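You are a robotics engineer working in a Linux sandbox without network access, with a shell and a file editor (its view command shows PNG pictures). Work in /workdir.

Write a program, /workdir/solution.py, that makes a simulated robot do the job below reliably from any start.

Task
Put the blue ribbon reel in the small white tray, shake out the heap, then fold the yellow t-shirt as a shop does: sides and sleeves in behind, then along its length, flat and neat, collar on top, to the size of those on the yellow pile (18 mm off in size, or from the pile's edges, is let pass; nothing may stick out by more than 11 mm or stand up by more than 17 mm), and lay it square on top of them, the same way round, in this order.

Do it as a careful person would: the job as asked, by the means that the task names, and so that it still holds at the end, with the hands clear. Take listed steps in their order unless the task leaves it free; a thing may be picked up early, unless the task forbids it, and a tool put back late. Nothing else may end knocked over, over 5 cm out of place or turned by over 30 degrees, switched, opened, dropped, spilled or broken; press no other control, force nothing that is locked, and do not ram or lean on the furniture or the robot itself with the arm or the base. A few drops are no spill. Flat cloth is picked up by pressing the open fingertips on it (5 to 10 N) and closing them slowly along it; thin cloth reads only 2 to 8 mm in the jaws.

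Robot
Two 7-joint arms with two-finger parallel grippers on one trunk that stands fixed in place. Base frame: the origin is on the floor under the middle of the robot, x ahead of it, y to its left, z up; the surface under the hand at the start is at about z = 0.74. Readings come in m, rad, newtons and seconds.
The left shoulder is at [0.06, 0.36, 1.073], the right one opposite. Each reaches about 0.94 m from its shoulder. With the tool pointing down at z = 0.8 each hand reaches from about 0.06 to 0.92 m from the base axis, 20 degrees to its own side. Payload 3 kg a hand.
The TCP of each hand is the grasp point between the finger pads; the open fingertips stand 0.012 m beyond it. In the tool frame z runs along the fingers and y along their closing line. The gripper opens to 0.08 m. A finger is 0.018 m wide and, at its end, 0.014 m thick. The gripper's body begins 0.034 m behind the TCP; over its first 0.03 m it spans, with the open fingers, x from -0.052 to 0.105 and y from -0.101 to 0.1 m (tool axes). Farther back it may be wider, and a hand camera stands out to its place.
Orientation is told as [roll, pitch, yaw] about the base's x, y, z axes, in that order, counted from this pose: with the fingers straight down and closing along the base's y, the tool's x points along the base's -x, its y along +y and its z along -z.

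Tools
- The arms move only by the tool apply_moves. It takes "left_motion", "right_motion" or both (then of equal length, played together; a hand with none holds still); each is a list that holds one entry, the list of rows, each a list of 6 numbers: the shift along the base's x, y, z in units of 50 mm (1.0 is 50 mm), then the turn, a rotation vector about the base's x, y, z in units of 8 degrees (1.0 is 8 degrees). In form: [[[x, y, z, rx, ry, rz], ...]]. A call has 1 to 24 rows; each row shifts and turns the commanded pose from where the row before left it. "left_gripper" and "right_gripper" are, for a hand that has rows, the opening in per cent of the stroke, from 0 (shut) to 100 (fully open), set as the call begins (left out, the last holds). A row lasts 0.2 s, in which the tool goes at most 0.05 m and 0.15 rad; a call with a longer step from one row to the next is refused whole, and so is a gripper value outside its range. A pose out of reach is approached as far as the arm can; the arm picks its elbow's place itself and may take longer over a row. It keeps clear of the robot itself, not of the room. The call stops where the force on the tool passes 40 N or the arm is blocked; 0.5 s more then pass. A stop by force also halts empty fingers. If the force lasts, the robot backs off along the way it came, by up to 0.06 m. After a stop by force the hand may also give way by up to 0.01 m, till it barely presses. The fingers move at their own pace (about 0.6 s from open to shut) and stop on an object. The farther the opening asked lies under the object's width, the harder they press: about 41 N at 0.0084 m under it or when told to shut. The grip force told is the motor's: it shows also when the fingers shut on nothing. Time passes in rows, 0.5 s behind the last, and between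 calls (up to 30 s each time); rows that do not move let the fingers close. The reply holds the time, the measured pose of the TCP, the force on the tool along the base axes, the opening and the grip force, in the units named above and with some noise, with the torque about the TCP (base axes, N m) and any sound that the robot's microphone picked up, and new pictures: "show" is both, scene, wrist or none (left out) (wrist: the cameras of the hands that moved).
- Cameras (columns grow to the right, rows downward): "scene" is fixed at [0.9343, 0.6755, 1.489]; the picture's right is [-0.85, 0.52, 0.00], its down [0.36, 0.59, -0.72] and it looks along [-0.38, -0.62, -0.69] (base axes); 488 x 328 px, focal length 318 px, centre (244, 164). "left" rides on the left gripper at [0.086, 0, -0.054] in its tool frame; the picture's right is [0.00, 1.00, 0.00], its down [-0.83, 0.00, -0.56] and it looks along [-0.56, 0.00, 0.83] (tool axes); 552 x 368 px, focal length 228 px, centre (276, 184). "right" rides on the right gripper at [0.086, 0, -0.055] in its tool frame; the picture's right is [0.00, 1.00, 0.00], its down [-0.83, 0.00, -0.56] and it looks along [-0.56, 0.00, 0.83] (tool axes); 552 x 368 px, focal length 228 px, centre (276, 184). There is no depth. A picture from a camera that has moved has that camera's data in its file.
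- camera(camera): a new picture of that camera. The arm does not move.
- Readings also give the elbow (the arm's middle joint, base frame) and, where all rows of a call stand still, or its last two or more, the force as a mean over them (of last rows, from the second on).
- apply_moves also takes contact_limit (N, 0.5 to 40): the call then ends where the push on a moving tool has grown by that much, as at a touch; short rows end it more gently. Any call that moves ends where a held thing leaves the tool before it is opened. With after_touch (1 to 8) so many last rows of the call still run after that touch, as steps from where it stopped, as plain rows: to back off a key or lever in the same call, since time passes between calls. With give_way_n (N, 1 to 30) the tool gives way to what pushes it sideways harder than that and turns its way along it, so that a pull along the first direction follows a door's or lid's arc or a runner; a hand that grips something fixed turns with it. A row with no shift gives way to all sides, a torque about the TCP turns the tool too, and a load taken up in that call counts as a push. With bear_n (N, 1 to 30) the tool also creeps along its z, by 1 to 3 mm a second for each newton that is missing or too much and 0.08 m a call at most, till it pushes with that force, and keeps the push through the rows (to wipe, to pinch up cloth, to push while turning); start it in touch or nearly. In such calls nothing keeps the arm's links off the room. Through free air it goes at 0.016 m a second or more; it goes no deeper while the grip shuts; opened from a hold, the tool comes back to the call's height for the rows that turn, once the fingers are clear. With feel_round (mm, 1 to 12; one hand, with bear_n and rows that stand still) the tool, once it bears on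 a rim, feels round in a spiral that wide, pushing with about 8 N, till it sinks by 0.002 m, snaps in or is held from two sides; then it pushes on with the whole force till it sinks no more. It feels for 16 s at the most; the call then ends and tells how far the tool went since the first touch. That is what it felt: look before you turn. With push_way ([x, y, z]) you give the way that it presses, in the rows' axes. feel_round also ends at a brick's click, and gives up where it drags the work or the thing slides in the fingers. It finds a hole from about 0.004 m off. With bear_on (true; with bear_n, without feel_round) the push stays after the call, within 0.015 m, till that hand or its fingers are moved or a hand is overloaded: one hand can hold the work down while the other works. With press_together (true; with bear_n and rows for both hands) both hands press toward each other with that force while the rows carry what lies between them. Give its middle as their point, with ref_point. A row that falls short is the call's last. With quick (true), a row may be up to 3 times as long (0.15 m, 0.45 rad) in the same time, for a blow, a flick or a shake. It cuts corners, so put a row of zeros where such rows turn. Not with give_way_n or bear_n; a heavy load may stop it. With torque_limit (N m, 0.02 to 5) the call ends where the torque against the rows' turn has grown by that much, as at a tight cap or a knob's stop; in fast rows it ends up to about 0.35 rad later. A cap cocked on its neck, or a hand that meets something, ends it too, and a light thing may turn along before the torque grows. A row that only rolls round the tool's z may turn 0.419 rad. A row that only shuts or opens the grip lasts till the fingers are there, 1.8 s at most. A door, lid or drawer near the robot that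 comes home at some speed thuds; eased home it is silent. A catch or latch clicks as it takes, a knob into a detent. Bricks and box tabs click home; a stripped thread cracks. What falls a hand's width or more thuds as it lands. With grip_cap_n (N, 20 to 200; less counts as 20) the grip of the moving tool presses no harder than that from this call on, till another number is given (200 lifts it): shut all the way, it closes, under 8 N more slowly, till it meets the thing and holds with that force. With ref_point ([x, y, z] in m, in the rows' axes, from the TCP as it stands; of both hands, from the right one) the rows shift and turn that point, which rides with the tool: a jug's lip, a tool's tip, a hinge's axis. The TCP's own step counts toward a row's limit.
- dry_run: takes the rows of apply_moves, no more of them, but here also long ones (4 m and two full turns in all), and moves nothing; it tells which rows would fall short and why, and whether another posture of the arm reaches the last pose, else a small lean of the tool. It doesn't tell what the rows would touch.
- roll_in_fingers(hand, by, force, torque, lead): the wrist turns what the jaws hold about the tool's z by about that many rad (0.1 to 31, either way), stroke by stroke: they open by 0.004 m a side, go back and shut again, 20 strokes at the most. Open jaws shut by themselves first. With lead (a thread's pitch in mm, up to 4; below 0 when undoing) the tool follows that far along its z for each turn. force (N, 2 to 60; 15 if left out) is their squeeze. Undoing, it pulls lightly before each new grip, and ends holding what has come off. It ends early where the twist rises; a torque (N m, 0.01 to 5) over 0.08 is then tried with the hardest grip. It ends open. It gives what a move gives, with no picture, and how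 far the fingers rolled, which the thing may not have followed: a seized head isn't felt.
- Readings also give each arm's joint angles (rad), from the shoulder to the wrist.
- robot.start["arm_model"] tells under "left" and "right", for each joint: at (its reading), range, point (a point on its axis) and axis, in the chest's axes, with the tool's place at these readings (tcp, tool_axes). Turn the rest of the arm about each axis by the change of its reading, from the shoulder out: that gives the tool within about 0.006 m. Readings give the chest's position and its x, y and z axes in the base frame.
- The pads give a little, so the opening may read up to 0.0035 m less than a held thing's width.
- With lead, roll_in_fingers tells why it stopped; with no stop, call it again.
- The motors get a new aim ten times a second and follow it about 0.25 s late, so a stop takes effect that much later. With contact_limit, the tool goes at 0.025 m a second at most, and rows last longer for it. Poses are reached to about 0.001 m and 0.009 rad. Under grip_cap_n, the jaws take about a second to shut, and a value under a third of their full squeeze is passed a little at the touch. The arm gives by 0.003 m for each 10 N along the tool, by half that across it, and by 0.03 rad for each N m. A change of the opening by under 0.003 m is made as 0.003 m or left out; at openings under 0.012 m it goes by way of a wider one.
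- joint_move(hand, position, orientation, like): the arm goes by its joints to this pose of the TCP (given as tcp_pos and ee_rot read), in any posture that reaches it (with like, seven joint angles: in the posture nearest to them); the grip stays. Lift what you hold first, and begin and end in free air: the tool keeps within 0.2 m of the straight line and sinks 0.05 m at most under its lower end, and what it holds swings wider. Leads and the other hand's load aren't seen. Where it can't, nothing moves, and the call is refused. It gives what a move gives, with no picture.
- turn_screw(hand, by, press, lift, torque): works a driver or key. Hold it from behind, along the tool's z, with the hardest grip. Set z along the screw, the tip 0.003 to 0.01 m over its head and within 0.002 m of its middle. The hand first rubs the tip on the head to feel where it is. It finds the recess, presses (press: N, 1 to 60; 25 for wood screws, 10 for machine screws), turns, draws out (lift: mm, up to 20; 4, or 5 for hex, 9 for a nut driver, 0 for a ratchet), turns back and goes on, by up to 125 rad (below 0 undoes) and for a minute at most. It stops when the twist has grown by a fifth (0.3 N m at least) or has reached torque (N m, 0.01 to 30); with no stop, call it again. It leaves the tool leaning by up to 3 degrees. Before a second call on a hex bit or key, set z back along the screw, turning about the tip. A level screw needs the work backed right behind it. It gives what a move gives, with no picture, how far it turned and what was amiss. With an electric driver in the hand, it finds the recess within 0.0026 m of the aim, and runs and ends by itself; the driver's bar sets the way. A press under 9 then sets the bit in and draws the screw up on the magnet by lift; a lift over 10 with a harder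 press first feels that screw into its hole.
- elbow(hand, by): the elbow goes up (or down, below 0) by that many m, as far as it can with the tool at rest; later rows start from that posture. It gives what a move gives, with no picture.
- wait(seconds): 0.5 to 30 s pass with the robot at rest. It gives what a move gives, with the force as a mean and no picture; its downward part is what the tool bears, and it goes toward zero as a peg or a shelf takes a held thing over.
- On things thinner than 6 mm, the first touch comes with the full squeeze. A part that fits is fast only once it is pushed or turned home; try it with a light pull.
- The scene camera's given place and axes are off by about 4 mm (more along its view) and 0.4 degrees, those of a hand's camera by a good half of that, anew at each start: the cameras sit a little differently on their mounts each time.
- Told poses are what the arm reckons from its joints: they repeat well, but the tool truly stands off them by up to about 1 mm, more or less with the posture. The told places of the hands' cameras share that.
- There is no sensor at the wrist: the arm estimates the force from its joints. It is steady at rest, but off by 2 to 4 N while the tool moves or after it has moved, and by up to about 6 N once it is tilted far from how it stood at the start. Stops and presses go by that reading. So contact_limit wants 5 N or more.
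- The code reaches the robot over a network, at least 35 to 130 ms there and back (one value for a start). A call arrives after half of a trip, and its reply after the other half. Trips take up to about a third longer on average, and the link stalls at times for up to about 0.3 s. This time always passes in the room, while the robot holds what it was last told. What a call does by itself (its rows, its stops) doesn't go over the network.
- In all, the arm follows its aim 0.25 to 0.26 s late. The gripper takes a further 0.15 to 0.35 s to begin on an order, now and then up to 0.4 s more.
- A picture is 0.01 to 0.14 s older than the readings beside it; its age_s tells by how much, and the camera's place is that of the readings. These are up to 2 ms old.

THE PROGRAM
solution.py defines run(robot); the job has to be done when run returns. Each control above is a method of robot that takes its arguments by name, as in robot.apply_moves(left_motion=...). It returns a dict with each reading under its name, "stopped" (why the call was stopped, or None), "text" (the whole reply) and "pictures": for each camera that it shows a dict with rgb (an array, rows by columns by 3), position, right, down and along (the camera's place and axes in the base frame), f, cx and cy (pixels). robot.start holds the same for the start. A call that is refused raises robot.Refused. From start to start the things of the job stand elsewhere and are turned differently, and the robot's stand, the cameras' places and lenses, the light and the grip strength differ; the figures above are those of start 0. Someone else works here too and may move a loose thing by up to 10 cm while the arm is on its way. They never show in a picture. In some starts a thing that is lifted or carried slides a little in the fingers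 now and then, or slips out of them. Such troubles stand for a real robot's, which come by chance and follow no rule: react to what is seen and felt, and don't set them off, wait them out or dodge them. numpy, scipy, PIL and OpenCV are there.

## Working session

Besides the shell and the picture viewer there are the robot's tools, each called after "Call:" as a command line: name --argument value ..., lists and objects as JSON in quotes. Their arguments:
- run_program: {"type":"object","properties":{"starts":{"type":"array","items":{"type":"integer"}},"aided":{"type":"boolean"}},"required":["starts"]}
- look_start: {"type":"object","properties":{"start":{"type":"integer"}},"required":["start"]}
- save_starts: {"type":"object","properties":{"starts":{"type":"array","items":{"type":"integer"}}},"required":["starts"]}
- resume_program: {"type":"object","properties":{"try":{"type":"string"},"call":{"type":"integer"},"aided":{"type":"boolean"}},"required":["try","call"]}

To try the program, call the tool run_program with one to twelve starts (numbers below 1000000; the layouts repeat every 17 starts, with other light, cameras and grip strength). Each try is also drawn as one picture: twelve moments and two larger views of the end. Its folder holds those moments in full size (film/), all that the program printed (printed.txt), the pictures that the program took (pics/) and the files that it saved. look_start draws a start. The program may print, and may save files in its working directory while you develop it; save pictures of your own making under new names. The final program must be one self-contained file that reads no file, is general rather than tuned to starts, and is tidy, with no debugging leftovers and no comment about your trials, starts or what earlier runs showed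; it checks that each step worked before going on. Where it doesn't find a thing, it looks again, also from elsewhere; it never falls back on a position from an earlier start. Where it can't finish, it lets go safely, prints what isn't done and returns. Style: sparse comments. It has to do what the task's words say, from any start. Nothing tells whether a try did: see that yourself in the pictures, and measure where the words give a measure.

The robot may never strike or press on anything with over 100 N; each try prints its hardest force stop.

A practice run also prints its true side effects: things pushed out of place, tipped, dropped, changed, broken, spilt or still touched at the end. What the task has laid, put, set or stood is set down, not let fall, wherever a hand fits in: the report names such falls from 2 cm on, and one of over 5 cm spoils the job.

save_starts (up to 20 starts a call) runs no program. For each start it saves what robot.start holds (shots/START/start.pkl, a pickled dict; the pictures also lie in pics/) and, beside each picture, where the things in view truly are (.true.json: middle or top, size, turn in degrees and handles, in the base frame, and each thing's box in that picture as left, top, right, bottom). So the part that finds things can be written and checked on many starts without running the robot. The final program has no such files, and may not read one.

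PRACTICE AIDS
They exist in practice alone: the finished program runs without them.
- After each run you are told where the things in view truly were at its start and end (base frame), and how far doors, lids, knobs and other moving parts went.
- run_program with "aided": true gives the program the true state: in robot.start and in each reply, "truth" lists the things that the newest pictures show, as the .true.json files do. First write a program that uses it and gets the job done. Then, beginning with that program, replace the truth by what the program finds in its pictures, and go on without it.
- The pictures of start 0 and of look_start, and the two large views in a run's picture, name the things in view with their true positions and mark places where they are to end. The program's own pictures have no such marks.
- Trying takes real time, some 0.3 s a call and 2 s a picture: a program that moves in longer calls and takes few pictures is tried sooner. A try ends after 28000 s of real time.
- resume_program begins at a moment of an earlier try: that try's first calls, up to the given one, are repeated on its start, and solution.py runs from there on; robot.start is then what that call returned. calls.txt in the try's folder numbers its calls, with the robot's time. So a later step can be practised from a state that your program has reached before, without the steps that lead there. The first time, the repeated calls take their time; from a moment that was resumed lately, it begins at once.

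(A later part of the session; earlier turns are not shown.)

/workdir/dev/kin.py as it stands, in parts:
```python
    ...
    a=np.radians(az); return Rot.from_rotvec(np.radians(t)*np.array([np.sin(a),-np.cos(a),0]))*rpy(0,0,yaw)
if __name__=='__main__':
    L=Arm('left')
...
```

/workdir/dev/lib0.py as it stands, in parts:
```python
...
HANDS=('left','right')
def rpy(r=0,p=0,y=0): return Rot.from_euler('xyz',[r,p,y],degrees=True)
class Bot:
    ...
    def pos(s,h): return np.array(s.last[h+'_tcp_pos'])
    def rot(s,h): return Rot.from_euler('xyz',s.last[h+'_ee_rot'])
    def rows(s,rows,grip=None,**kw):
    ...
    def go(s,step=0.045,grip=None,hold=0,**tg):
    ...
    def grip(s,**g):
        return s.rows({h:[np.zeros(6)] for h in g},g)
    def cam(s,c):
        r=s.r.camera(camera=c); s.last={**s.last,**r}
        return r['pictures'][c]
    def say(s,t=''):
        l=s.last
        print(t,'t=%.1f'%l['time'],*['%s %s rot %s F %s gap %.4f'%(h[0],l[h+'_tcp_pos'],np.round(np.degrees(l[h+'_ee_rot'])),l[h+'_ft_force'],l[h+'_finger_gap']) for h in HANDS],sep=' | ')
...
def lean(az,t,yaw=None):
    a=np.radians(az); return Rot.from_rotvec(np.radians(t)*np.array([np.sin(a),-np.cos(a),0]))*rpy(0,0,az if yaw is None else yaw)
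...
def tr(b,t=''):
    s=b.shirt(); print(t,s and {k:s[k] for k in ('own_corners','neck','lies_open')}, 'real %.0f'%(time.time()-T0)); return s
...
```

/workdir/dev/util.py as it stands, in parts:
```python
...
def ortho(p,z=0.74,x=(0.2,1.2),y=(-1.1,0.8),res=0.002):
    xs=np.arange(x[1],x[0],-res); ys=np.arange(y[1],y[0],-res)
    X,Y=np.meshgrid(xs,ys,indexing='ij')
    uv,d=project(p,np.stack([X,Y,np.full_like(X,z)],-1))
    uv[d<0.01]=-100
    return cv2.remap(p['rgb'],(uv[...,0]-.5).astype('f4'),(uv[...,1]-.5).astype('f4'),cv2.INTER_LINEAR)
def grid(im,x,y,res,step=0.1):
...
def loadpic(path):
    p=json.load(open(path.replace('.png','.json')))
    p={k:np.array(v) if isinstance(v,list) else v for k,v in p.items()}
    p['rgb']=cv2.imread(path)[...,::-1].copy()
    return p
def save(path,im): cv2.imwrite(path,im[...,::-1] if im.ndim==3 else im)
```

Call:
run_program --starts '[0,6,2,8,5,13]' --aided true

```text
start 0: the program ran to its end; ended at 55 s after 36 calls; force stops 0; side effects: none; picture: runs/005_start0/film.png
truly, at the start (base frame, m): blue ribbon reel middle [0.455, 0.069, 0.8], turned -93.0 degrees; small white tray top [0.671, -0.472, 0.744], turned -53.0 degrees; yellow t-shirt middle [0.749, 0.419, 0.775], its own corners (two of the hem, then the upper outer ends) [[0.81, 0.44, 0.741], [0.756, 0.396, 0.741], [0.645, 0.437, 0.742], [0.727, 0.46, 0.741]], the middle of its top edge [0.734, 0.441, 0.817], 17% lying open; folded yellow t-shirt middle [0.521, 0.065, 0.779], turned -93.0 degrees; folded yellow t-shirt middle [0.527, 0.064, 0.758], turned -94.0 degrees; grey pile mat middle [0.525, 0.065, 0.744], turned -93.0 degrees; small white tray middle [0.671, -0.472, 0.75], turned -53.0 degrees
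truly, at the end (base frame, m): blue ribbon reel middle [0.455, 0.069, 0.8], turned -93.0 degrees; small white tray top [0.671, -0.472, 0.744], turned -53.0 degrees; yellow t-shirt middle [0.52, -0.155, 0.753], its own corners (two of the hem, then the upper outer ends) [[0.373, -0.384, 0.742], [0.362, -0.124, 0.747], [0.578, -0.056, 0.749], [0.744, -0.246, 0.751]], the middle of its top edge [0.646, -0.051, 0.751], 52% lying open; folded yellow t-shirt middle [0.521, 0.065, 0.779], turned -93.0 degrees; folded yellow t-shirt middle [0.527, 0.064, 0.758], turned -94.0 degrees; grey pile mat middle [0.525, 0.065, 0.744], turned -93.0 degrees; small white tray middle [0.671, -0.472, 0.75], turned -53.0 degrees

start 6: the program ran to its end; ended at 63 s after 36 calls; force stops 0; side effects: none; picture: runs/005_start6/film.png
truly, at the start (base frame, m): blue ribbon reel middle [0.467, 0.222, 0.8], turned -90.0 degrees; small white tray top [0.715, -0.345, 0.744], turned -95.0 degrees; yellow t-shirt middle [0.745, 0.526, 0.775], its own corners (two of the hem, then the upper outer ends) [[0.803, 0.554, 0.741], [0.755, 0.504, 0.741], [0.64, 0.53, 0.742], [0.718, 0.563, 0.741]], the middle of its top edge [0.728, 0.546, 0.817], 17% lying open; folded yellow t-shirt middle [0.533, 0.222, 0.779], turned -89.0 degrees; small white tray middle [0.715, -0.345, 0.75], turned -95.0 degrees; folded yellow t-shirt middle [0.539, 0.224, 0.758], turned -90.0 degrees; grey pile mat middle [0.537, 0.222, 0.744], turned -90.0 degrees
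truly, at the end (base frame, m): blue ribbon reel middle [0.467, 0.222, 0.8], turned -90.0 degrees; small white tray top [0.715, -0.345, 0.744], turned -95.0 degrees; yellow t-shirt middle [0.523, 0.015, 0.754], its own corners (two of the hem, then the upper outer ends) [[0.404, -0.225, 0.742], [0.404, 0.039, 0.742], [0.786, 0.133, 0.745], [0.371, 0.048, 0.741]], the middle of its top edge [0.566, 0.069, 0.742], 46% lying open; folded yellow t-shirt middle [0.533, 0.222, 0.779], turned -89.0 degrees; folded yellow t-shirt middle [0.539, 0.224, 0.758], turned -90.0 degrees; grey pile mat middle [0.537, 0.222, 0.744], turned -90.0 degrees

start 2: the program ran to its end; ended at 48 s after 39 calls; force stops 3, the hardest at 40 N; side effects: none; picture: runs/005_start2/film.png
truly, at the start (base frame, m): blue ribbon reel middle [0.41, 0.139, 0.8], turned -88.0 degrees; small white tray top [0.651, -0.435, 0.744], turned -114.0 degrees; yellow t-shirt middle [0.602, 0.465, 0.775], its own corners (two of the hem, then the upper outer ends) [[0.661, 0.49, 0.741], [0.611, 0.443, 0.741], [0.497, 0.475, 0.742], [0.577, 0.504, 0.741]], the middle of its top edge [0.586, 0.486, 0.817], 17% lying open; folded yellow t-shirt middle [0.476, 0.141, 0.779], turned -87.0 degrees; folded yellow t-shirt middle [0.485, 0.145, 0.758], turned -89.0 degrees; grey pile mat middle [0.48, 0.142, 0.744], turned -88.0 degrees
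truly, at the end (base frame, m): blue ribbon reel middle [0.405, 0.149, 0.8], turned -87.0 degrees; small white tray top [0.651, -0.435, 0.744], turned -114.0 degrees; yellow t-shirt middle [0.504, -0.036, 0.78], its own corners (two of the hem, then the upper outer ends) [[0.511, -0.037, 0.741], [0.524, -0.016, 0.743], [0.453, 0.05, 0.783], [0.546, 0.039, 0.754]], the middle of its top edge [0.448, -0.021, 0.804], 14% lying open; folded yellow t-shirt middle [0.47, 0.154, 0.779], turned -86.0 degrees; folded yellow t-shirt middle [0.484, 0.145, 0.758], turned -89.0 degrees; grey pile mat middle [0.48, 0.142, 0.744], turned -88.0 degrees; small white tray middle [0.651, -0.435, 0.75], turned -114.0 degrees; blue linen napkin middle [0.627, -0.71, 0.76], its own corners [[0.615, -0.712, 0.741], [0.555, -0.766, 0.741], [0.644, -0.742, 0.787], [0.743, -0.687, 0.741]], 16% lying open

start 8: the program ran to its end; ended at 54 s after 39 calls; force stops 2, the hardest at 43 N; side effects: none; picture: runs/005_start8/film.png
truly, at the start (base frame, m): blue ribbon reel middle [0.399, 0.192, 0.8], turned -99.0 degrees; small white tray top [0.64, -0.453, 0.744], turned -75.0 degrees; yellow t-shirt middle [0.701, 0.466, 0.775], its own corners (two of the hem, then the upper outer ends) [[0.761, 0.49, 0.741], [0.71, 0.444, 0.741], [0.597, 0.479, 0.742], [0.677, 0.506, 0.741]], the middle of its top edge [0.685, 0.487, 0.817], 17% lying open; folded yellow t-shirt middle [0.465, 0.182, 0.779], turned -98.0 degrees; folded yellow t-shirt middle [0.471, 0.176, 0.758], turned -100.0 degrees; grey pile mat middle [0.469, 0.182, 0.744], turned -99.0 degrees
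truly, at the end (base frame, m): blue ribbon reel middle [0.438, 0.208, 0.8], turned -101.0 degrees; small white tray top [0.64, -0.453, 0.744], turned -75.0 degrees; yellow t-shirt middle [0.481, 0.011, 0.779], its own corners (two of the hem, then the upper outer ends) [[0.579, 0.002, 0.742], [0.525, -0.004, 0.742], [0.445, 0.084, 0.766], [0.496, 0.065, 0.756]], the middle of its top edge [0.406, 0.046, 0.771], 15% lying open; grey pile mat middle [0.465, 0.184, 0.744], turned -99.0 degrees; folded yellow t-shirt middle [0.482, 0.181, 0.758], turned -100.0 degrees; folded yellow t-shirt middle [0.501, 0.198, 0.779], turned -101.0 degrees; small white tray middle [0.64, -0.453, 0.75], turned -75.0 degrees

start 5: the program ran to its end; ended at 80 s after 51 calls; force stops 1, the hardest at 40 N; side effects: none; picture: runs/005_start5/film.png
truly, at the start (base frame, m): blue ribbon reel middle [0.486, 0.138, 0.8], turned -97.0 degrees; small white tray top [0.685, -0.526, 0.744], turned -61.0 degrees; yellow t-shirt middle [0.742, 0.422, 0.775], its own corners (two of the hem, then the upper outer ends) [[0.8, 0.451, 0.741], [0.752, 0.4, 0.741], [0.637, 0.425, 0.742], [0.714, 0.459, 0.741]], the middle of its top edge [0.724, 0.442, 0.817], 17% lying open; folded yellow t-shirt middle [0.552, 0.129, 0.779], turned -97.0 degrees; folded yellow t-shirt middle [0.558, 0.125, 0.758], turned -98.0 degrees; grey pile mat middle [0.556, 0.129, 0.744], turned -97.0 degrees
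truly, at the end (base frame, m): blue ribbon reel middle [0.496, 0.158, 0.8], turned -103.0 degrees; small white tray top [0.685, -0.526, 0.744], turned -61.0 degrees; yellow t-shirt middle [0.476, -0.207, 0.759], its own corners (two of the hem, then the upper outer ends) [[0.381, -0.448, 0.743], [0.434, -0.26, 0.777], [0.433, 0.069, 0.768], [0.462, -0.383, 0.741]], the middle of its top edge [0.519, -0.142, 0.742], 28% lying open; folded yellow t-shirt middle [0.562, 0.148, 0.779], turned -100.0 degrees; folded yellow t-shirt middle [0.559, 0.125, 0.758], turned -98.0 degrees; grey pile mat middle [0.556, 0.129, 0.744], turned -97.0 degrees

start 13: the program ran to its end; ended at 81 s after 51 calls; force stops 1, the hardest at 50 N; side effects: none; picture: runs/005_start13/film.png
truly, at the start (base frame, m): blue ribbon reel middle [0.48, 0.21, 0.8], turned -98.0 degrees; small white tray top [0.681, -0.468, 0.744], turned -75.0 degrees; yellow t-shirt middle [0.746, 0.473, 0.775], its own corners (two of the hem, then the upper outer ends) [[0.807, 0.494, 0.741], [0.753, 0.451, 0.741], [0.642, 0.491, 0.742], [0.724, 0.514, 0.741]], the middle of its top edge [0.731, 0.495, 0.817], 17% lying open; folded yellow t-shirt middle [0.546, 0.201, 0.779], turned -97.0 degrees; folded yellow t-shirt middle [0.552, 0.196, 0.758], turned -98.0 degrees; grey pile mat middle [0.55, 0.201, 0.744], turned -98.0 degrees
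truly, at the end (base frame, m): blue ribbon reel middle [0.478, 0.212, 0.8], turned -97.0 degrees; small white tray top [0.681, -0.468, 0.744], turned -75.0 degrees; yellow t-shirt middle [0.584, -0.096, 0.75], its own corners (two of the hem, then the upper outer ends) [[0.804, -0.276, 0.743], [0.805, 0.061, 0.745], [0.451, 0.136, 0.793], [0.424, -0.319, 0.746]], the middle of its top edge [0.567, -0.101, 0.747], 69% lying open; folded yellow t-shirt middle [0.546, 0.208, 0.779], turned -96.0 degrees; folded yellow t-shirt middle [0.551, 0.196, 0.758], turned -99.0 degrees; grey pile mat middle [0.55, 0.201, 0.744], turned -98.0 degrees
```

```bash
cd /workdir; cut -c1-260 runs/005_start13/log.txt | grep -v '^corners' ; grep STOP runs/005_start{2,8,5}/log.txt; cat > dev/mont.py <<'EOF'
import sys,glob,cv2,numpy as np,os
def mont(files,out='/tmp/a.png',cols=3,w=488,h=326):
    ims=[]
    for f in files:
        im=cv2.imread(f) if isinstance(f,str) else f
        s=min(w/im.shape[1],h/im.shape[0]); im=cv2.resize(im,None,fx=s,fy=s,interpolation=cv2.INTER_AREA if s<1 else cv2.INTER_CUBIC)
        c=np.zeros((h,w,3),'u1'); c[:im.shape[0],:im.shape[1]]=im[:h,:w]
        if isinstance(f,str): cv2.putText(c,f.replace('runs/','').replace('pics/','').replace('start','s')[:-4][-34:],(3,12),0,0.42,(0,0,255),1)
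        ims.append(c)
    while len(ims)%cols: ims.append(np.zeros((h,w,3),'u1'))
    cv2.imwrite(out,np.vstack([np.hstack(ims[i:i+cols]) for i in range(0,len(ims),cols)]))
if __name__=='__main__':
    mont(sys.argv[4:],cols=int(sys.argv[1]),w=int(sys.argv[2]),h=int(sys.argv[3]))
EOF
python3 dev/mont.py 3 500 334 $(for s in 0 6 13; do ls runs/005_start$s/pics/*.png | tail -3; done)
```

```text
 {'own_corners': [[0.807, 0.494, 0.741], [0.753, 0.451, 0.741], [0.642, 0.491, 0.742], [0.724, 0.514, 0.741]], 'neck': [0.731, 0.495, 0.817], 'lies_open': 0.17} real 0
up | t=12.7 | l [0.5688, -0.1002, 1.4205] rot [  0. -55. -43.] F [0.7, 1.0, -2.1] gap 0.0082 | r [0.3987, -0.2737, 1.0488] rot [  1. -37.  25.] F [0.8, 1.5, -0.1] gap 0.0800
shaken {'own_corners': [[0.65, -0.073, 1.003], [0.618, -0.105, 1.071], [0.581, -0.058, 1.286], [0.572, -0.096, 1.171]], 'neck': [0.567, -0.094, 1.414], 'lies_open': 0.07} real 115
took | t=22.3 | l [0.5689, -0.0995, 1.4206] rot [ -0. -56. -42.] F [-0.8, 1.0, 0.4] gap 0.0082 | r [0.6566, -0.0696, 1.0274] rot [ -0. -70.  27.] F [1.3, 1.0, 0.3] gap 0.0025
 {'own_corners': [[0.665, -0.064, 1.008], [0.665, -0.093, 1.08], [0.585, -0.057, 1.286], [0.587, -0.093, 1.169]], 'neck': [0.567, -0.094, 1.414], 'lies_open': 0.08} real 174
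spread | t=24.8 | l [0.5696, 0.0503, 1.2003] rot [  0. -50. -60.] F [-1.0, 0.5, -0.6] gap 0.0080 | r [0.5693, -0.2488, 1.1999] rot [  0. -50.  60.] F [1.8, 1.6, -0.5] gap 0.0025
 {'own_corners': [[0.57, -0.245, 1.178], [0.65, -0.155, 1.056], [0.593, 0.076, 1.06], [0.548, -0.056, 0.967]], 'neck': [0.569, 0.057, 1.194], 'lies_open': 0.19} real 206
hang | t=28.5 | l [0.3617, 0.0886, 1.0007] rot [  0. -60. -42.] F [-0.3, 1.3, -0.3] gap 0.0800 | r [0.5698, -0.0991, 1.5001] rot [ -1. -55.  28.] F [1.8, 1.3, -0.5] gap 0.0025
 {'own_corners': [[0.574, -0.096, 1.478], [0.555, -0.113, 1.213], [0.592, -0.035, 0.988], [0.547, -0.091, 1.156]], 'neck': [0.585, 0.011, 1.047], 'lies_open': 0.1} real 243
shaken {'own_corners': [[0.574, -0.095, 1.478], [0.553, -0.119, 1.214], [0.593, -0.061, 0.986], [0.553, -0.106, 1.156]], 'neck': [0.591, -0.011, 1.043], 'lies_open': 0.09} real 258
took | t=40.1 | l [0.6025, -0.0637, 1.0092] rot [ -0. -70. -42.] F [-1.3, 1.2, 0.6] gap 0.0036 | r [0.5693, -0.0984, 1.5002] rot [ -1. -55.  28.] F [2.2, 1.0, -0.4] gap 0.0025
 {'own_corners': [[0.574, -0.095, 1.478], [0.553, -0.119, 1.213], [0.61, -0.076, 0.981], [0.552, -0.104, 1.156]], 'neck': [0.612, -0.021, 1.043], 'lies_open': 0.09} real 320
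spread | t=43.1 | l [0.5703, 0.1503, 1.251] rot [  0. -50. -60.] F [0.1, 1.0, -1.1] gap 0.0036 | r [0.5704, -0.3486, 1.2503] rot [  0. -50.  60.] F [2.0, 1.4, -0.6] gap 0.0025
 {'own_corners': [[0.571, -0.345, 1.228], [0.601, -0.135, 1.023], [0.567, 0.144, 1.219], [0.553, -0.076, 1.027]], 'neck': [0.548, 0.122, 1.234], 'lies_open': 0.2} real 343
shaken {'own_corners': [[0.571, -0.345, 1.228], [0.593, -0.136, 1.023], [0.566, 0.144, 1.219], [0.552, -0.077, 1.027]], 'neck': [0.549, 0.122, 1.232], 'lies_open': 0.19} real 360
hang | t=51.9 | l [0.5697, -0.0166, 1.4169] rot [ -0. -53. -48.] F [-1.1, 0.9, -0.1] gap 0.0036 | r [0.4091, -0.2701, 1.0876] rot [ -1. -57.  39.] F [3.4, 1.2, 0.4] gap 0.0796
 {'own_corners': [[0.597, -0.103, 0.912], [0.573, 0.02, 1.068], [0.571, -0.021, 1.386], [0.501, -0.023, 1.115]], 'neck': [0.537, -0.039, 1.4], 'lies_open': 0.08} real 411
shaken {'own_corners': [[0.59, -0.106, 0.912], [0.571, 0.025, 1.07], [0.571, -0.019, 1.386], [0.503, -0.021, 1.115]], 'neck': [0.536, -0.037, 1.4], 'lies_open': 0.08} real 426
took | t=58.7 | l [0.5701, -0.0162, 1.4168] rot [ -0. -53. -48.] F [-0.1, 0.2, -0.9] gap 0.0036 | r [0.5048, -0.0156, 1.1148] rot [ -1. -70.  28.] F [2.5, 1.2, 0.0] gap 0.0025
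 {'own_corners': [[0.592, -0.107, 0.912], [0.572, 0.022, 1.068], [0.572, -0.019, 1.385], [0.503, -0.017, 1.115]], 'neck': [0.536, -0.035, 1.399], 'lies_open': 0.08} real 456
spread | t=61.9 | l [0.57, 0.1207, 1.3] rot [  0. -50. -60.] F [0.2, 1.1, -0.8] gap 0.0032 | r [0.5692, -0.3176, 1.3008] rot [  0. -50.  60.] F [2.1, 0.8, 0.0] gap 0.0025
 {'own_corners': [[0.568, -0.263, 0.923], [0.563, 0.067, 0.947], [0.563, 0.114, 1.269], [0.568, -0.319, 1.303]], 'neck': [0.562, -0.1, 1.153], 'lies_open': 0.18} real 485
shaken {'own_corners': [[0.58, -0.263, 0.922], [0.582, 0.071, 0.947], [0.563, 0.114, 1.27], [0.569, -0.32, 1.303]], 'neck': [0.568, -0.102, 1.151], 'lies_open': 0.18} real 505
lay0 | t=66.5 | l [0.5703, 0.1207, 1.2295] rot [ 16. -37. -51.] F [-1.3, -1.0, 0.0] gap 0.0032 | r [0.5706, -0.3195, 1.2295] rot [-29. -29.  53.] F [0.6, 2.6, 0.6] gap 0.0025
lay1 | t=69.3 | l [0.8389, 0.1204, 1.1015] rot [ 18. -30. -50.] F [-1.9, -0.3, -0.5] gap 0.0032 | r [0.8388, -0.3186, 1.1001] rot [-25. -25.  50.] F [0.9, 1.0, -0.5] gap 0.0025
STOP stopped in row 12 (left hand): the force on the tool passed its limit at 50 N (the readings are from after the stop); the commanded pose is now the measured one
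lay2 | t=72.4 | l [0.4401, 0.1191, 0.8051] rot [  3. -12. -45.] F [-1.6, -0.4, 3.3] gap 0.0032 | r [0.4355, -0.3183, 0.7945] rot [-8. -9. 45.] F [-1.5, 0.6, -0.1] gap 0.0025
laid {'own_corners': [[0.804, -0.276, 0.743], [0.805, 0.061, 0.745], [0.451, 0.136, 0.793], [0.424, -0.319, 0.746]], 'neck': [0.567, -0.101, 0.747], 'lies_open': 0.69} real 593
runs/005_start2/log.txt:STOP stopped in row 6 (left hand): the force on the tool passed its limit at 40 N (the readings are from after the stop); the commanded pose is now the measured one
runs/005_start2/log.txt:STOP stopped in row 2 (left hand): the force on the tool passed its limit at 40 N (the readings are from after the stop); the commanded pose is now the measured one
runs/005_start2/log.txt:STOP stopped in row 12 (left hand): the force on the tool passed its limit at 40 N (the readings are from after the stop); the commanded pose is now the measured one
runs/005_start8/log.txt:STOP stopped in row 6 (left hand): the force on the tool passed its limit at 43 N (the readings are from after the stop); the commanded pose is now the measured one
runs/005_start8/log.txt:STOP stopped in row 2 (left hand): the force on the tool passed its limit at 40 N (the readings are from after the stop); the commanded pose is now the measured one
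runs/005_start5/log.txt:STOP stopped in row 12 (left hand): the force on the tool passed its limit at 40 N (the readings are from after the stop); the commanded pose is now the measured one
runs/005_start5/log.txt:STOP stopped in row 10 (right hand): the arm was blocked (hand on something outside); the commanded pose is now the measured one
```

View /tmp/a.png

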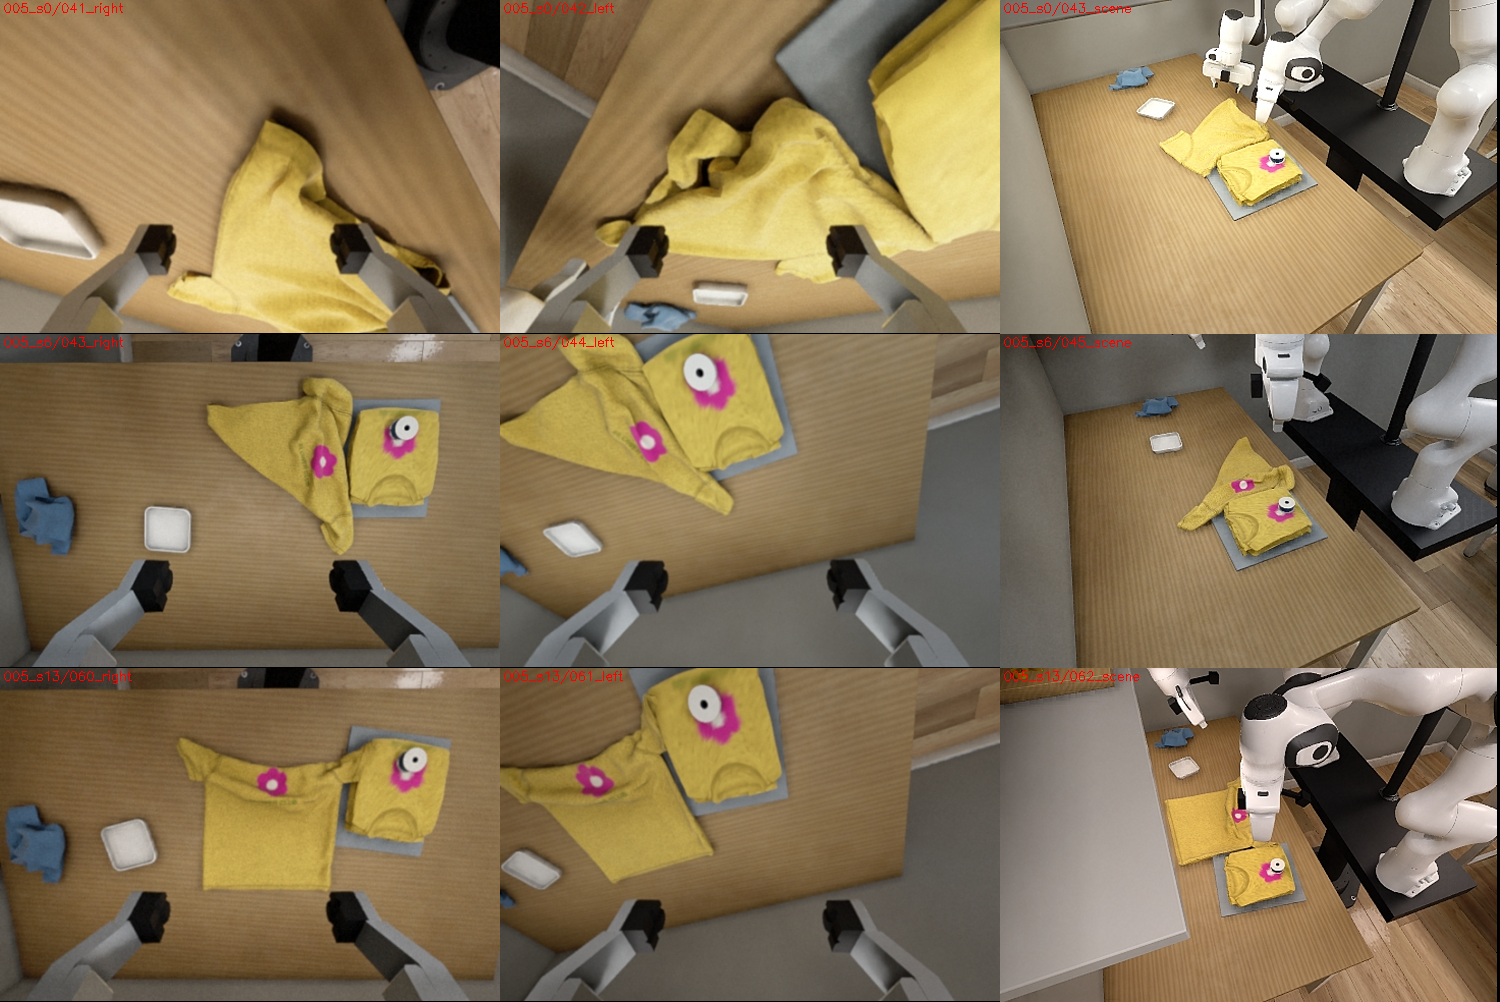

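```bash
cd /workdir; python3 -c "
import sys; sys.path.insert(0,'dev')
from util import *
p=loadpic('runs/005_start13/pics/060_right.png')
x=(0.3,0.9);y=(-0.4,0.4);res=0.001
a=grid(ortho(p,0.745,x,y,res),x,y,res,0.05)
p=loadpic('runs/005_start6/pics/043_right.png')
x=(0.3,0.9);y=(-0.3,0.4);res=0.001
b=grid(ortho(p,0.745,x,y,res),x,y,res,0.05)
save('/tmp/b.png',np.hstack([a,b]))
"; python3 dev/mont.py 4 380 254 $(ls runs/005_start13/pics/*.png | tail -n +4 | head -16); cut -c1-260 runs/005_start0/log.txt | grep -v '^corners' | tail -12
```

```text
 {'own_corners': [[0.544, -0.228, 1.477], [0.504, -0.202, 1.26], [0.53, -0.182, 1.008], [0.566, -0.329, 1.153]], 'neck': [0.555, -0.243, 1.052], 'lies_open': 0.1} real 224
shaken {'own_corners': [[0.544, -0.228, 1.477], [0.502, -0.195, 1.261], [0.521, -0.168, 1.01], [0.557, -0.323, 1.152]], 'neck': [0.549, -0.225, 1.052], 'lies_open': 0.1} real 247
took | t=37.3 | l [0.5063, -0.2023, 1.2615] rot [  0. -70. -51.] F [0.5, 0.8, 0.5] gap 0.0047 | r [0.5448, -0.2351, 1.5] rot [ -0. -55.  15.] F [-1.8, 2.0, -1.7] gap 0.0025
 {'own_corners': [[0.544, -0.227, 1.477], [0.503, -0.2, 1.26], [0.476, -0.197, 1.013], [0.562, -0.323, 1.152]], 'neck': [0.543, -0.238, 1.052], 'lies_open': 0.08} real 304
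spread | t=39.1 | l [0.5453, -0.099, 1.2997] rot [ -0. -50. -59.] F [0.1, -0.6, -0.3] gap 0.0047 | r [0.5448, -0.369, 1.3] rot [ -0. -50.  60.] F [-1.0, 2.7, 0.2] gap 0.0025
 {'own_corners': [[0.538, -0.367, 1.277], [0.542, -0.096, 1.3], [0.51, -0.046, 1.056], [0.575, -0.266, 0.968]], 'neck': [0.571, -0.019, 1.024], 'lies_open': 0.15} real 318
shaken {'own_corners': [[0.539, -0.368, 1.278], [0.543, -0.097, 1.3], [0.513, -0.046, 1.056], [0.58, -0.27, 0.968]], 'neck': [0.555, -0.052, 1.015], 'lies_open': 0.14} real 333
lay0 | t=43.4 | l [0.5445, -0.0998, 1.2305] rot [  1. -40. -46.] F [0.5, 0.0, -0.1] gap 0.0047 | r [0.5452, -0.3701, 1.2289] rot [-31. -26.  52.] F [-0.8, 2.3, -1.4] gap 0.0025
lay1 | t=46.4 | l [0.8148, -0.1008, 1.1013] rot [ 10. -33. -48.] F [0.8, 0.3, -1.0] gap 0.0047 | r [0.8149, -0.3697, 1.1005] rot [-27. -24.  51.] F [-1.5, 0.4, -1.0] gap 0.0025
lay2 | t=50.2 | l [0.3959, -0.0986, 0.7785] rot [ -2. -10. -45.] F [1.0, -0.1, 0.7] gap 0.0047 | r [0.3941, -0.3697, 0.7811] rot [-7. -7. 45.] F [0.5, -0.1, -0.5] gap 0.0025
STOP stopped in row 1 (right hand): the arm was blocked (arm near the robot's body); the commanded pose is now the measured one
laid {'own_corners': [[0.373, -0.384, 0.742], [0.362, -0.124, 0.747], [0.578, -0.056, 0.749], [0.744, -0.246, 0.751]], 'neck': [0.646, -0.051, 0.751], 'lies_open': 0.52} real 425
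```

View /tmp/b.png

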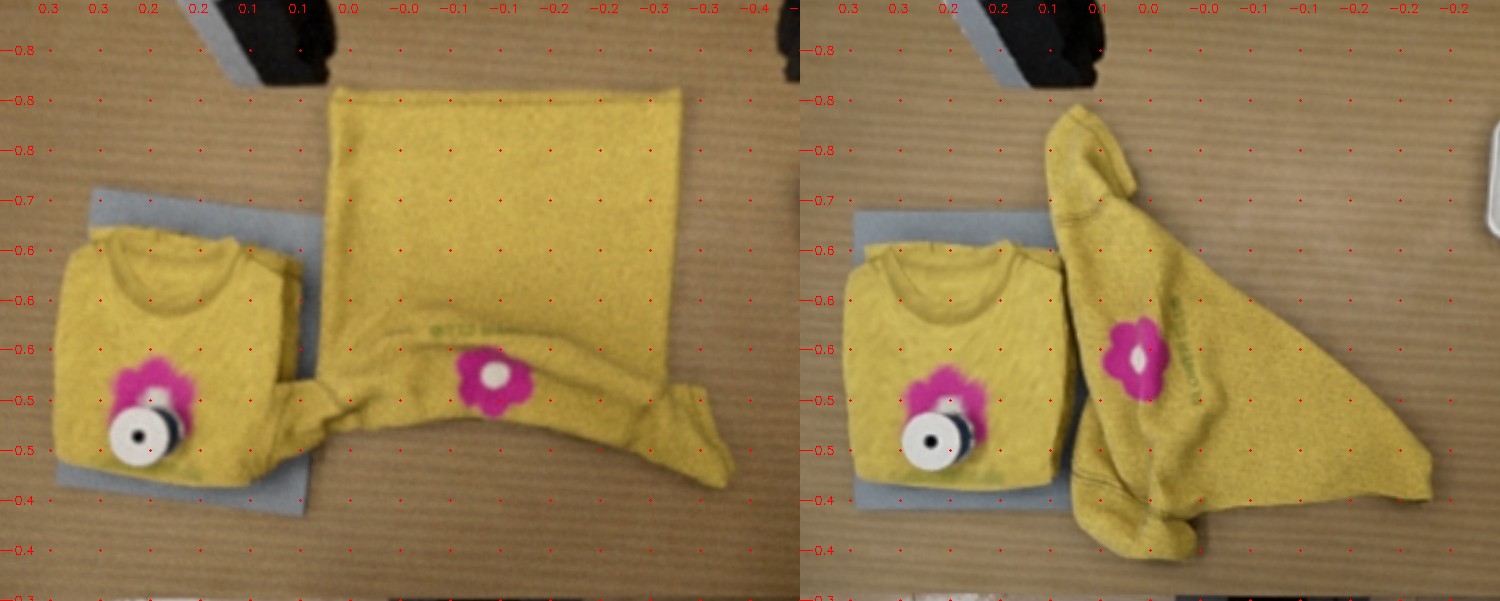

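View /tmp/a.png

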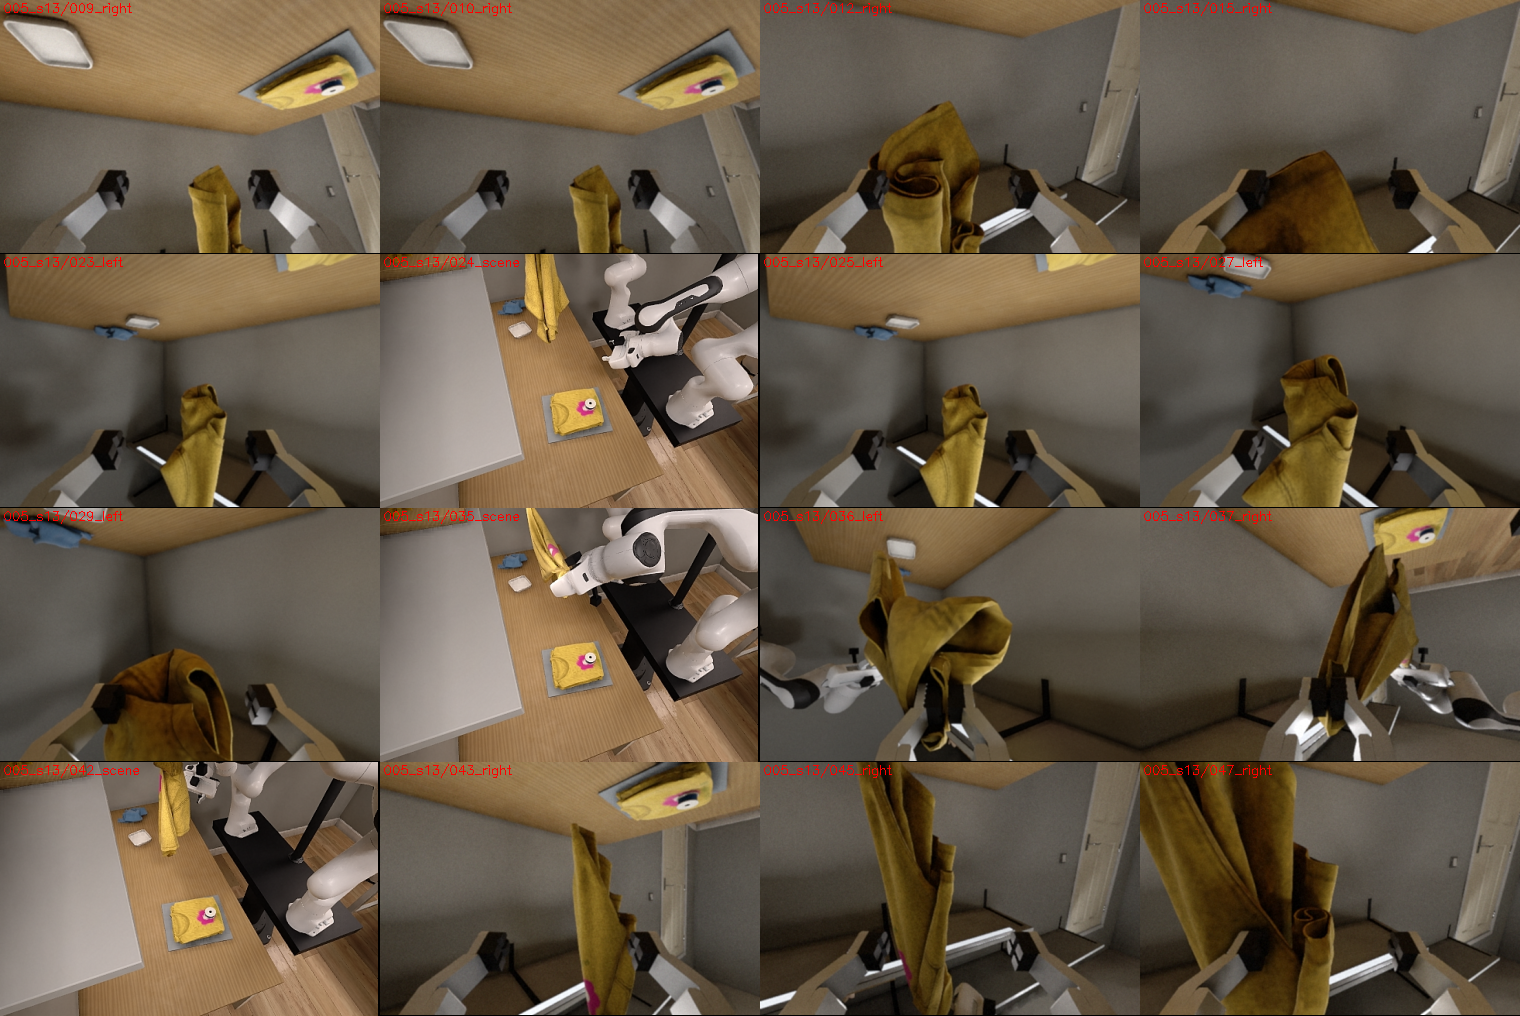

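```bash
cd /workdir; cat >> dev/lib0.py <<'EOF'
def path(b,step=0.045,grip=None,turn=0.14,**tg):
    kw={k:tg.pop(k) for k in list(tg) if k not in HANDS}
    cur={h:(b.pos(h),b.rot(h)) for h in tg}; rows={h:[] for h in tg}
    for i in range(max(len(v) for v in tg.values())):
        d={}
        for h,v in tg.items():
            p,R=v[min(i,len(v)-1)]; p=cur[h][0] if p is None else np.array(p,float); R=cur[h][1] if R is None else R
            d[h]=np.r_[p-cur[h][0],(R*cur[h][1].inv()).as_rotvec()]; cur[h]=(p,R)
        n=max(1,*[int(np.ceil(max(np.linalg.norm(v[:3])/step,np.linalg.norm(v[3:])/turn))) for v in d.values()])
        for h in d: rows[h]+=[d[h]/n]*n
    return b.rows(rows,grip,**kw)
Z=np.zeros(6)
def pinch(b,tg,opening=45,force=7,z=0.74,pics=False):
    path(b,grip={h:opening for h in tg},**{h:[([p[0],p[1],z+0.07],R),([p[0],p[1],z+0.018],R)] for h,(p,R) in tg.items()})
    b.rows({h:[Z]*4 for h in tg},bear_n=force); b.say('pressed')
    if pics: [b.cam(h) for h in tg]
    b.rows({h:[Z]*4 for h in tg},{h:0 for h in tg},bear_n=force); b.say('pinched')
    if pics: [b.cam(h) for h in tg]
EOF
cat dev/lib0.py > solution.py; cat >> solution.py <<'EOF'
def run(robot):
    b=Bot(robot)
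    if 'left_tcp_pos' not in b.last: b.last=robot.wait(seconds=0.5)
    path(b,left=[([0.7,0.1,0.95],rpy(0,0,-10))],right=[([0.72,-0.26,0.95],rpy())])
    pinch(b,{'left':([0.792,0.047],rpy(0,-12,-20)),'right':([0.775,-0.262],rpy(0,-5,0))},pics=True)
    yc=-0.165
    def at(x,z,t,d=0.30,yc=yc): return {h:([x,yc+s*d/2,z],lean(0,t,0) if h=='right' else lean(-20,t,-10)) for h,s in (('left',1),('right',-1))}
    def both(*w,**k): return path(b,**{h:[a[h] for a in w] for h in HANDS},**k)
    both(at(0.76,0.85,10,yc=-0.11)); b.cam('left'); b.cam('right'); tr(b)
    both(at(0.58,1.15,25),at(0.55,1.32,35)); b.say('up'); tr(b); b.cam('scene')
    u=np.array([0.06,0,0.12,0,0,0]); b.rows({h:[-u,Z,u,Z]*2 for h in HANDS},quick=True); tr(b,'shaken'); b.cam('scene')
    both(at(0.7,1.25,50),at(0.82,1.18,55),at(0.6,0.96,25),at(0.42,0.78,0),at(0.38,0.762,0)); b.say('laid'); tr(b)
    b.cam('left'); b.cam('right')
    b.grip(left=50,right=50)
    path(b,left=[(b.pos('left')+[0,0,0.1],None),([0.5,0.2,1.15],rpy(0,0,-10))],right=[(b.pos('right')+[0,0,0.1],None),([0.6,-0.17,1.15],rpy(0,25,0))])
    b.cam('right'); b.cam('left'); b.cam('scene'); tr(b,'laid')
    b.go(right=([0.62,-0.17,1.15],rpy(0,5,0))); b.cam('right'); b.say()
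EOF
```

```text
(no output)
```

Call:
resume_program --try "005_start13" --call 51 --aided true

```text
start 13: the program ran to its end; ended at 113 s after 25 calls; force stops 1, the hardest at 50 N; side effects: none; picture: runs/006_start13/film.png
truly, at the start (base frame, m): blue ribbon reel middle [0.48, 0.21, 0.8], turned -98.0 degrees; small white tray top [0.681, -0.468, 0.744], turned -75.0 degrees; yellow t-shirt middle [0.746, 0.473, 0.775], its own corners (two of the hem, then the upper outer ends) [[0.807, 0.494, 0.741], [0.753, 0.451, 0.741], [0.642, 0.491, 0.742], [0.724, 0.514, 0.741]], the middle of its top edge [0.731, 0.495, 0.817], 17% lying open; folded yellow t-shirt middle [0.546, 0.201, 0.779], turned -97.0 degrees; folded yellow t-shirt middle [0.552, 0.196, 0.758], turned -98.0 degrees; grey pile mat middle [0.55, 0.201, 0.744], turned -98.0 degrees
truly, at the end (base frame, m): blue ribbon reel middle [0.478, 0.212, 0.8], turned -97.0 degrees; small white tray top [0.681, -0.468, 0.744], turned -75.0 degrees; yellow t-shirt middle [0.564, -0.161, 0.745], its own corners (two of the hem, then the upper outer ends) [[0.411, -0.326, 0.751], [0.387, 0.002, 0.746], [0.708, 0.0, 0.758], [0.697, -0.377, 0.762]], the middle of its top edge [0.774, -0.16, 0.752], 80% lying open; folded yellow t-shirt middle [0.546, 0.208, 0.779], turned -96.0 degrees; folded yellow t-shirt middle [0.551, 0.196, 0.758], turned -99.0 degrees; grey pile mat middle [0.55, 0.201, 0.744], turned -98.0 degrees
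```

```bash
cd /workdir; d=$(ls -d runs/* | tail -1); echo $d; cut -c1-250 $d/log.txt; ls $d/pics | grep png | tail -16;  python3 dev/mont.py 4 380 254 $(ls $d/pics/*.png | tail -14)
```

```text
runs/006_start13
pressed | t=87.9 | l [0.7933, 0.0457, 0.7562] rot [ -0. -12. -20.] F [-0.5, 0.0, 7.4] gap 0.0357 | r [0.7763, -0.2632, 0.7559] rot [ 0. -5.  0.] F [-2.2, 0.6, 6.5] gap 0.0357
pinched | t=94.2 | l [0.7933, 0.0441, 0.7566] rot [ -0. -12. -20.] F [-2.1, -0.7, 6.9] gap 0.0073 | r [0.7762, -0.2613, 0.7559] rot [ 0. -5.  0.] F [-1.1, 3.6, 7.9] gap 0.0086
 {'own_corners': [[0.789, -0.272, 0.834], [0.765, 0.046, 0.823], [0.454, 0.135, 0.792], [0.428, -0.319, 0.748]], 'neck': [0.569, -0.101, 0.744], 'lies_open': 0.63} real 472
up | t=99.3 | l [0.55, -0.0145, 1.3194] rot [ -7. -34.  -8.] F [-0.4, -0.7, -0.5] gap 0.0042 | r [0.5502, -0.3152, 1.3199] rot [ -0. -35.   0.] F [0.5, 1.5, -0.1] gap 0.0034
 {'own_corners': [[0.582, -0.324, 1.323], [0.565, -0.015, 1.301], [0.554, 0.0, 0.932], [0.587, -0.33, 0.95]], 'neck': [0.536, -0.16, 0.868], 'lies_open': 0.16} real 487
shaken {'own_corners': [[0.582, -0.324, 1.323], [0.564, -0.013, 1.302], [0.587, 0.0, 0.933], [0.621, -0.321, 0.954]], 'neck': [0.581, -0.164, 0.866], 'lies_open': 0.13} real 500
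laid | t=107.1 | l [0.38, -0.0153, 0.7624] rot [  0.   0. -10.] F [-1.1, -2.0, 2.0] gap 0.0042 | r [0.3803, -0.3151, 0.7625] rot [-0.  0. -0.] F [0.9, 1.0, 0.5] gap 0.0034
 {'own_corners': [[0.405, -0.327, 0.747], [0.386, -0.007, 0.744], [0.708, 0.0, 0.758], [0.697, -0.377, 0.762]], 'neck': [0.773, -0.16, 0.752], 'lies_open': 0.8} real 524
laid {'own_corners': [[0.411, -0.326, 0.751], [0.387, 0.002, 0.746], [0.708, 0.0, 0.758], [0.697, -0.377, 0.762]], 'neck': [0.774, -0.16, 0.752], 'lies_open': 0.8} real 539
 | t=112.9 | l [0.4997, 0.1988, 1.1496] rot [  0.   0. -10.] F [-0.5, 0.3, 0.0] gap 0.0401 | r [0.6196, -0.1695, 1.1498] rot [-0.  5.  0.] F [-0.9, 0.1, 0.5] gap 0.0403
064_scene.png
069_left.png
070_right.png
073_left.png
074_right.png
076_left.png
077_right.png
080_scene.png
082_scene.png
084_left.png
085_right.png
089_right.png
090_left.png
091_scene.png
093_right.png
```

View /tmp/a.png

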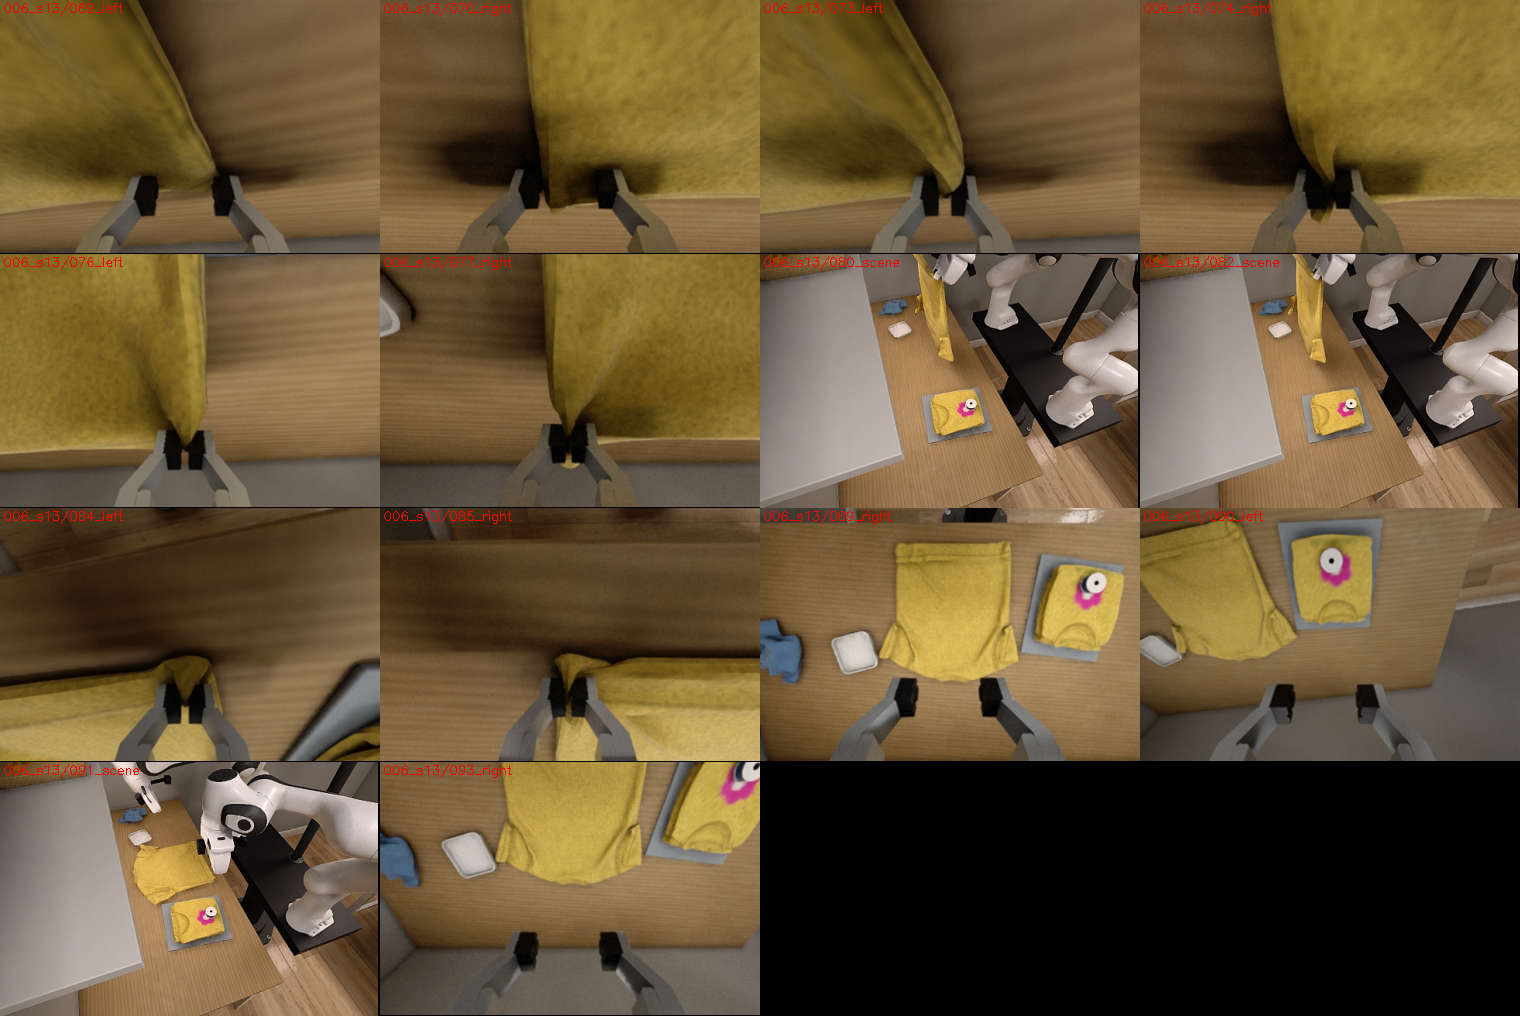

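```bash
cd /workdir; python3 -c "
import sys; sys.path.insert(0,'dev')
from util import *
p=loadpic('runs/006_start13/pics/089_right.png')
x=(0.3,0.85);y=(-0.45,0.35);res=0.0007
a=grid(ortho(p,0.745,x,y,res),x,y,res,0.1)
save('/tmp/b.png',a)
im=cv2.imread('runs/006_start13/pics/080_scene.png'); im2=cv2.imread('runs/006_start13/pics/091_scene.png')
cv2.imwrite('/tmp/a.png',cv2.resize(np.hstack([im[:150,180:360],im2[70:220,140:320]]),None,fx=3.5,fy=3.5,interpolation=cv2.INTER_CUBIC))
"; cat runs/006_start13/calls.txt | tail -26 | head -12
```

```text
51 80.5 s camera
52 83.3 s apply_moves
53 86.5 s apply_moves
54 87.9 s apply_moves
55 88.0 s camera
56 88.0 s camera
57 94.2 s apply_moves
58 94.2 s camera
59 94.3 s camera
60 95.9 s apply_moves
61 96.0 s camera
62 96.0 s camera
```

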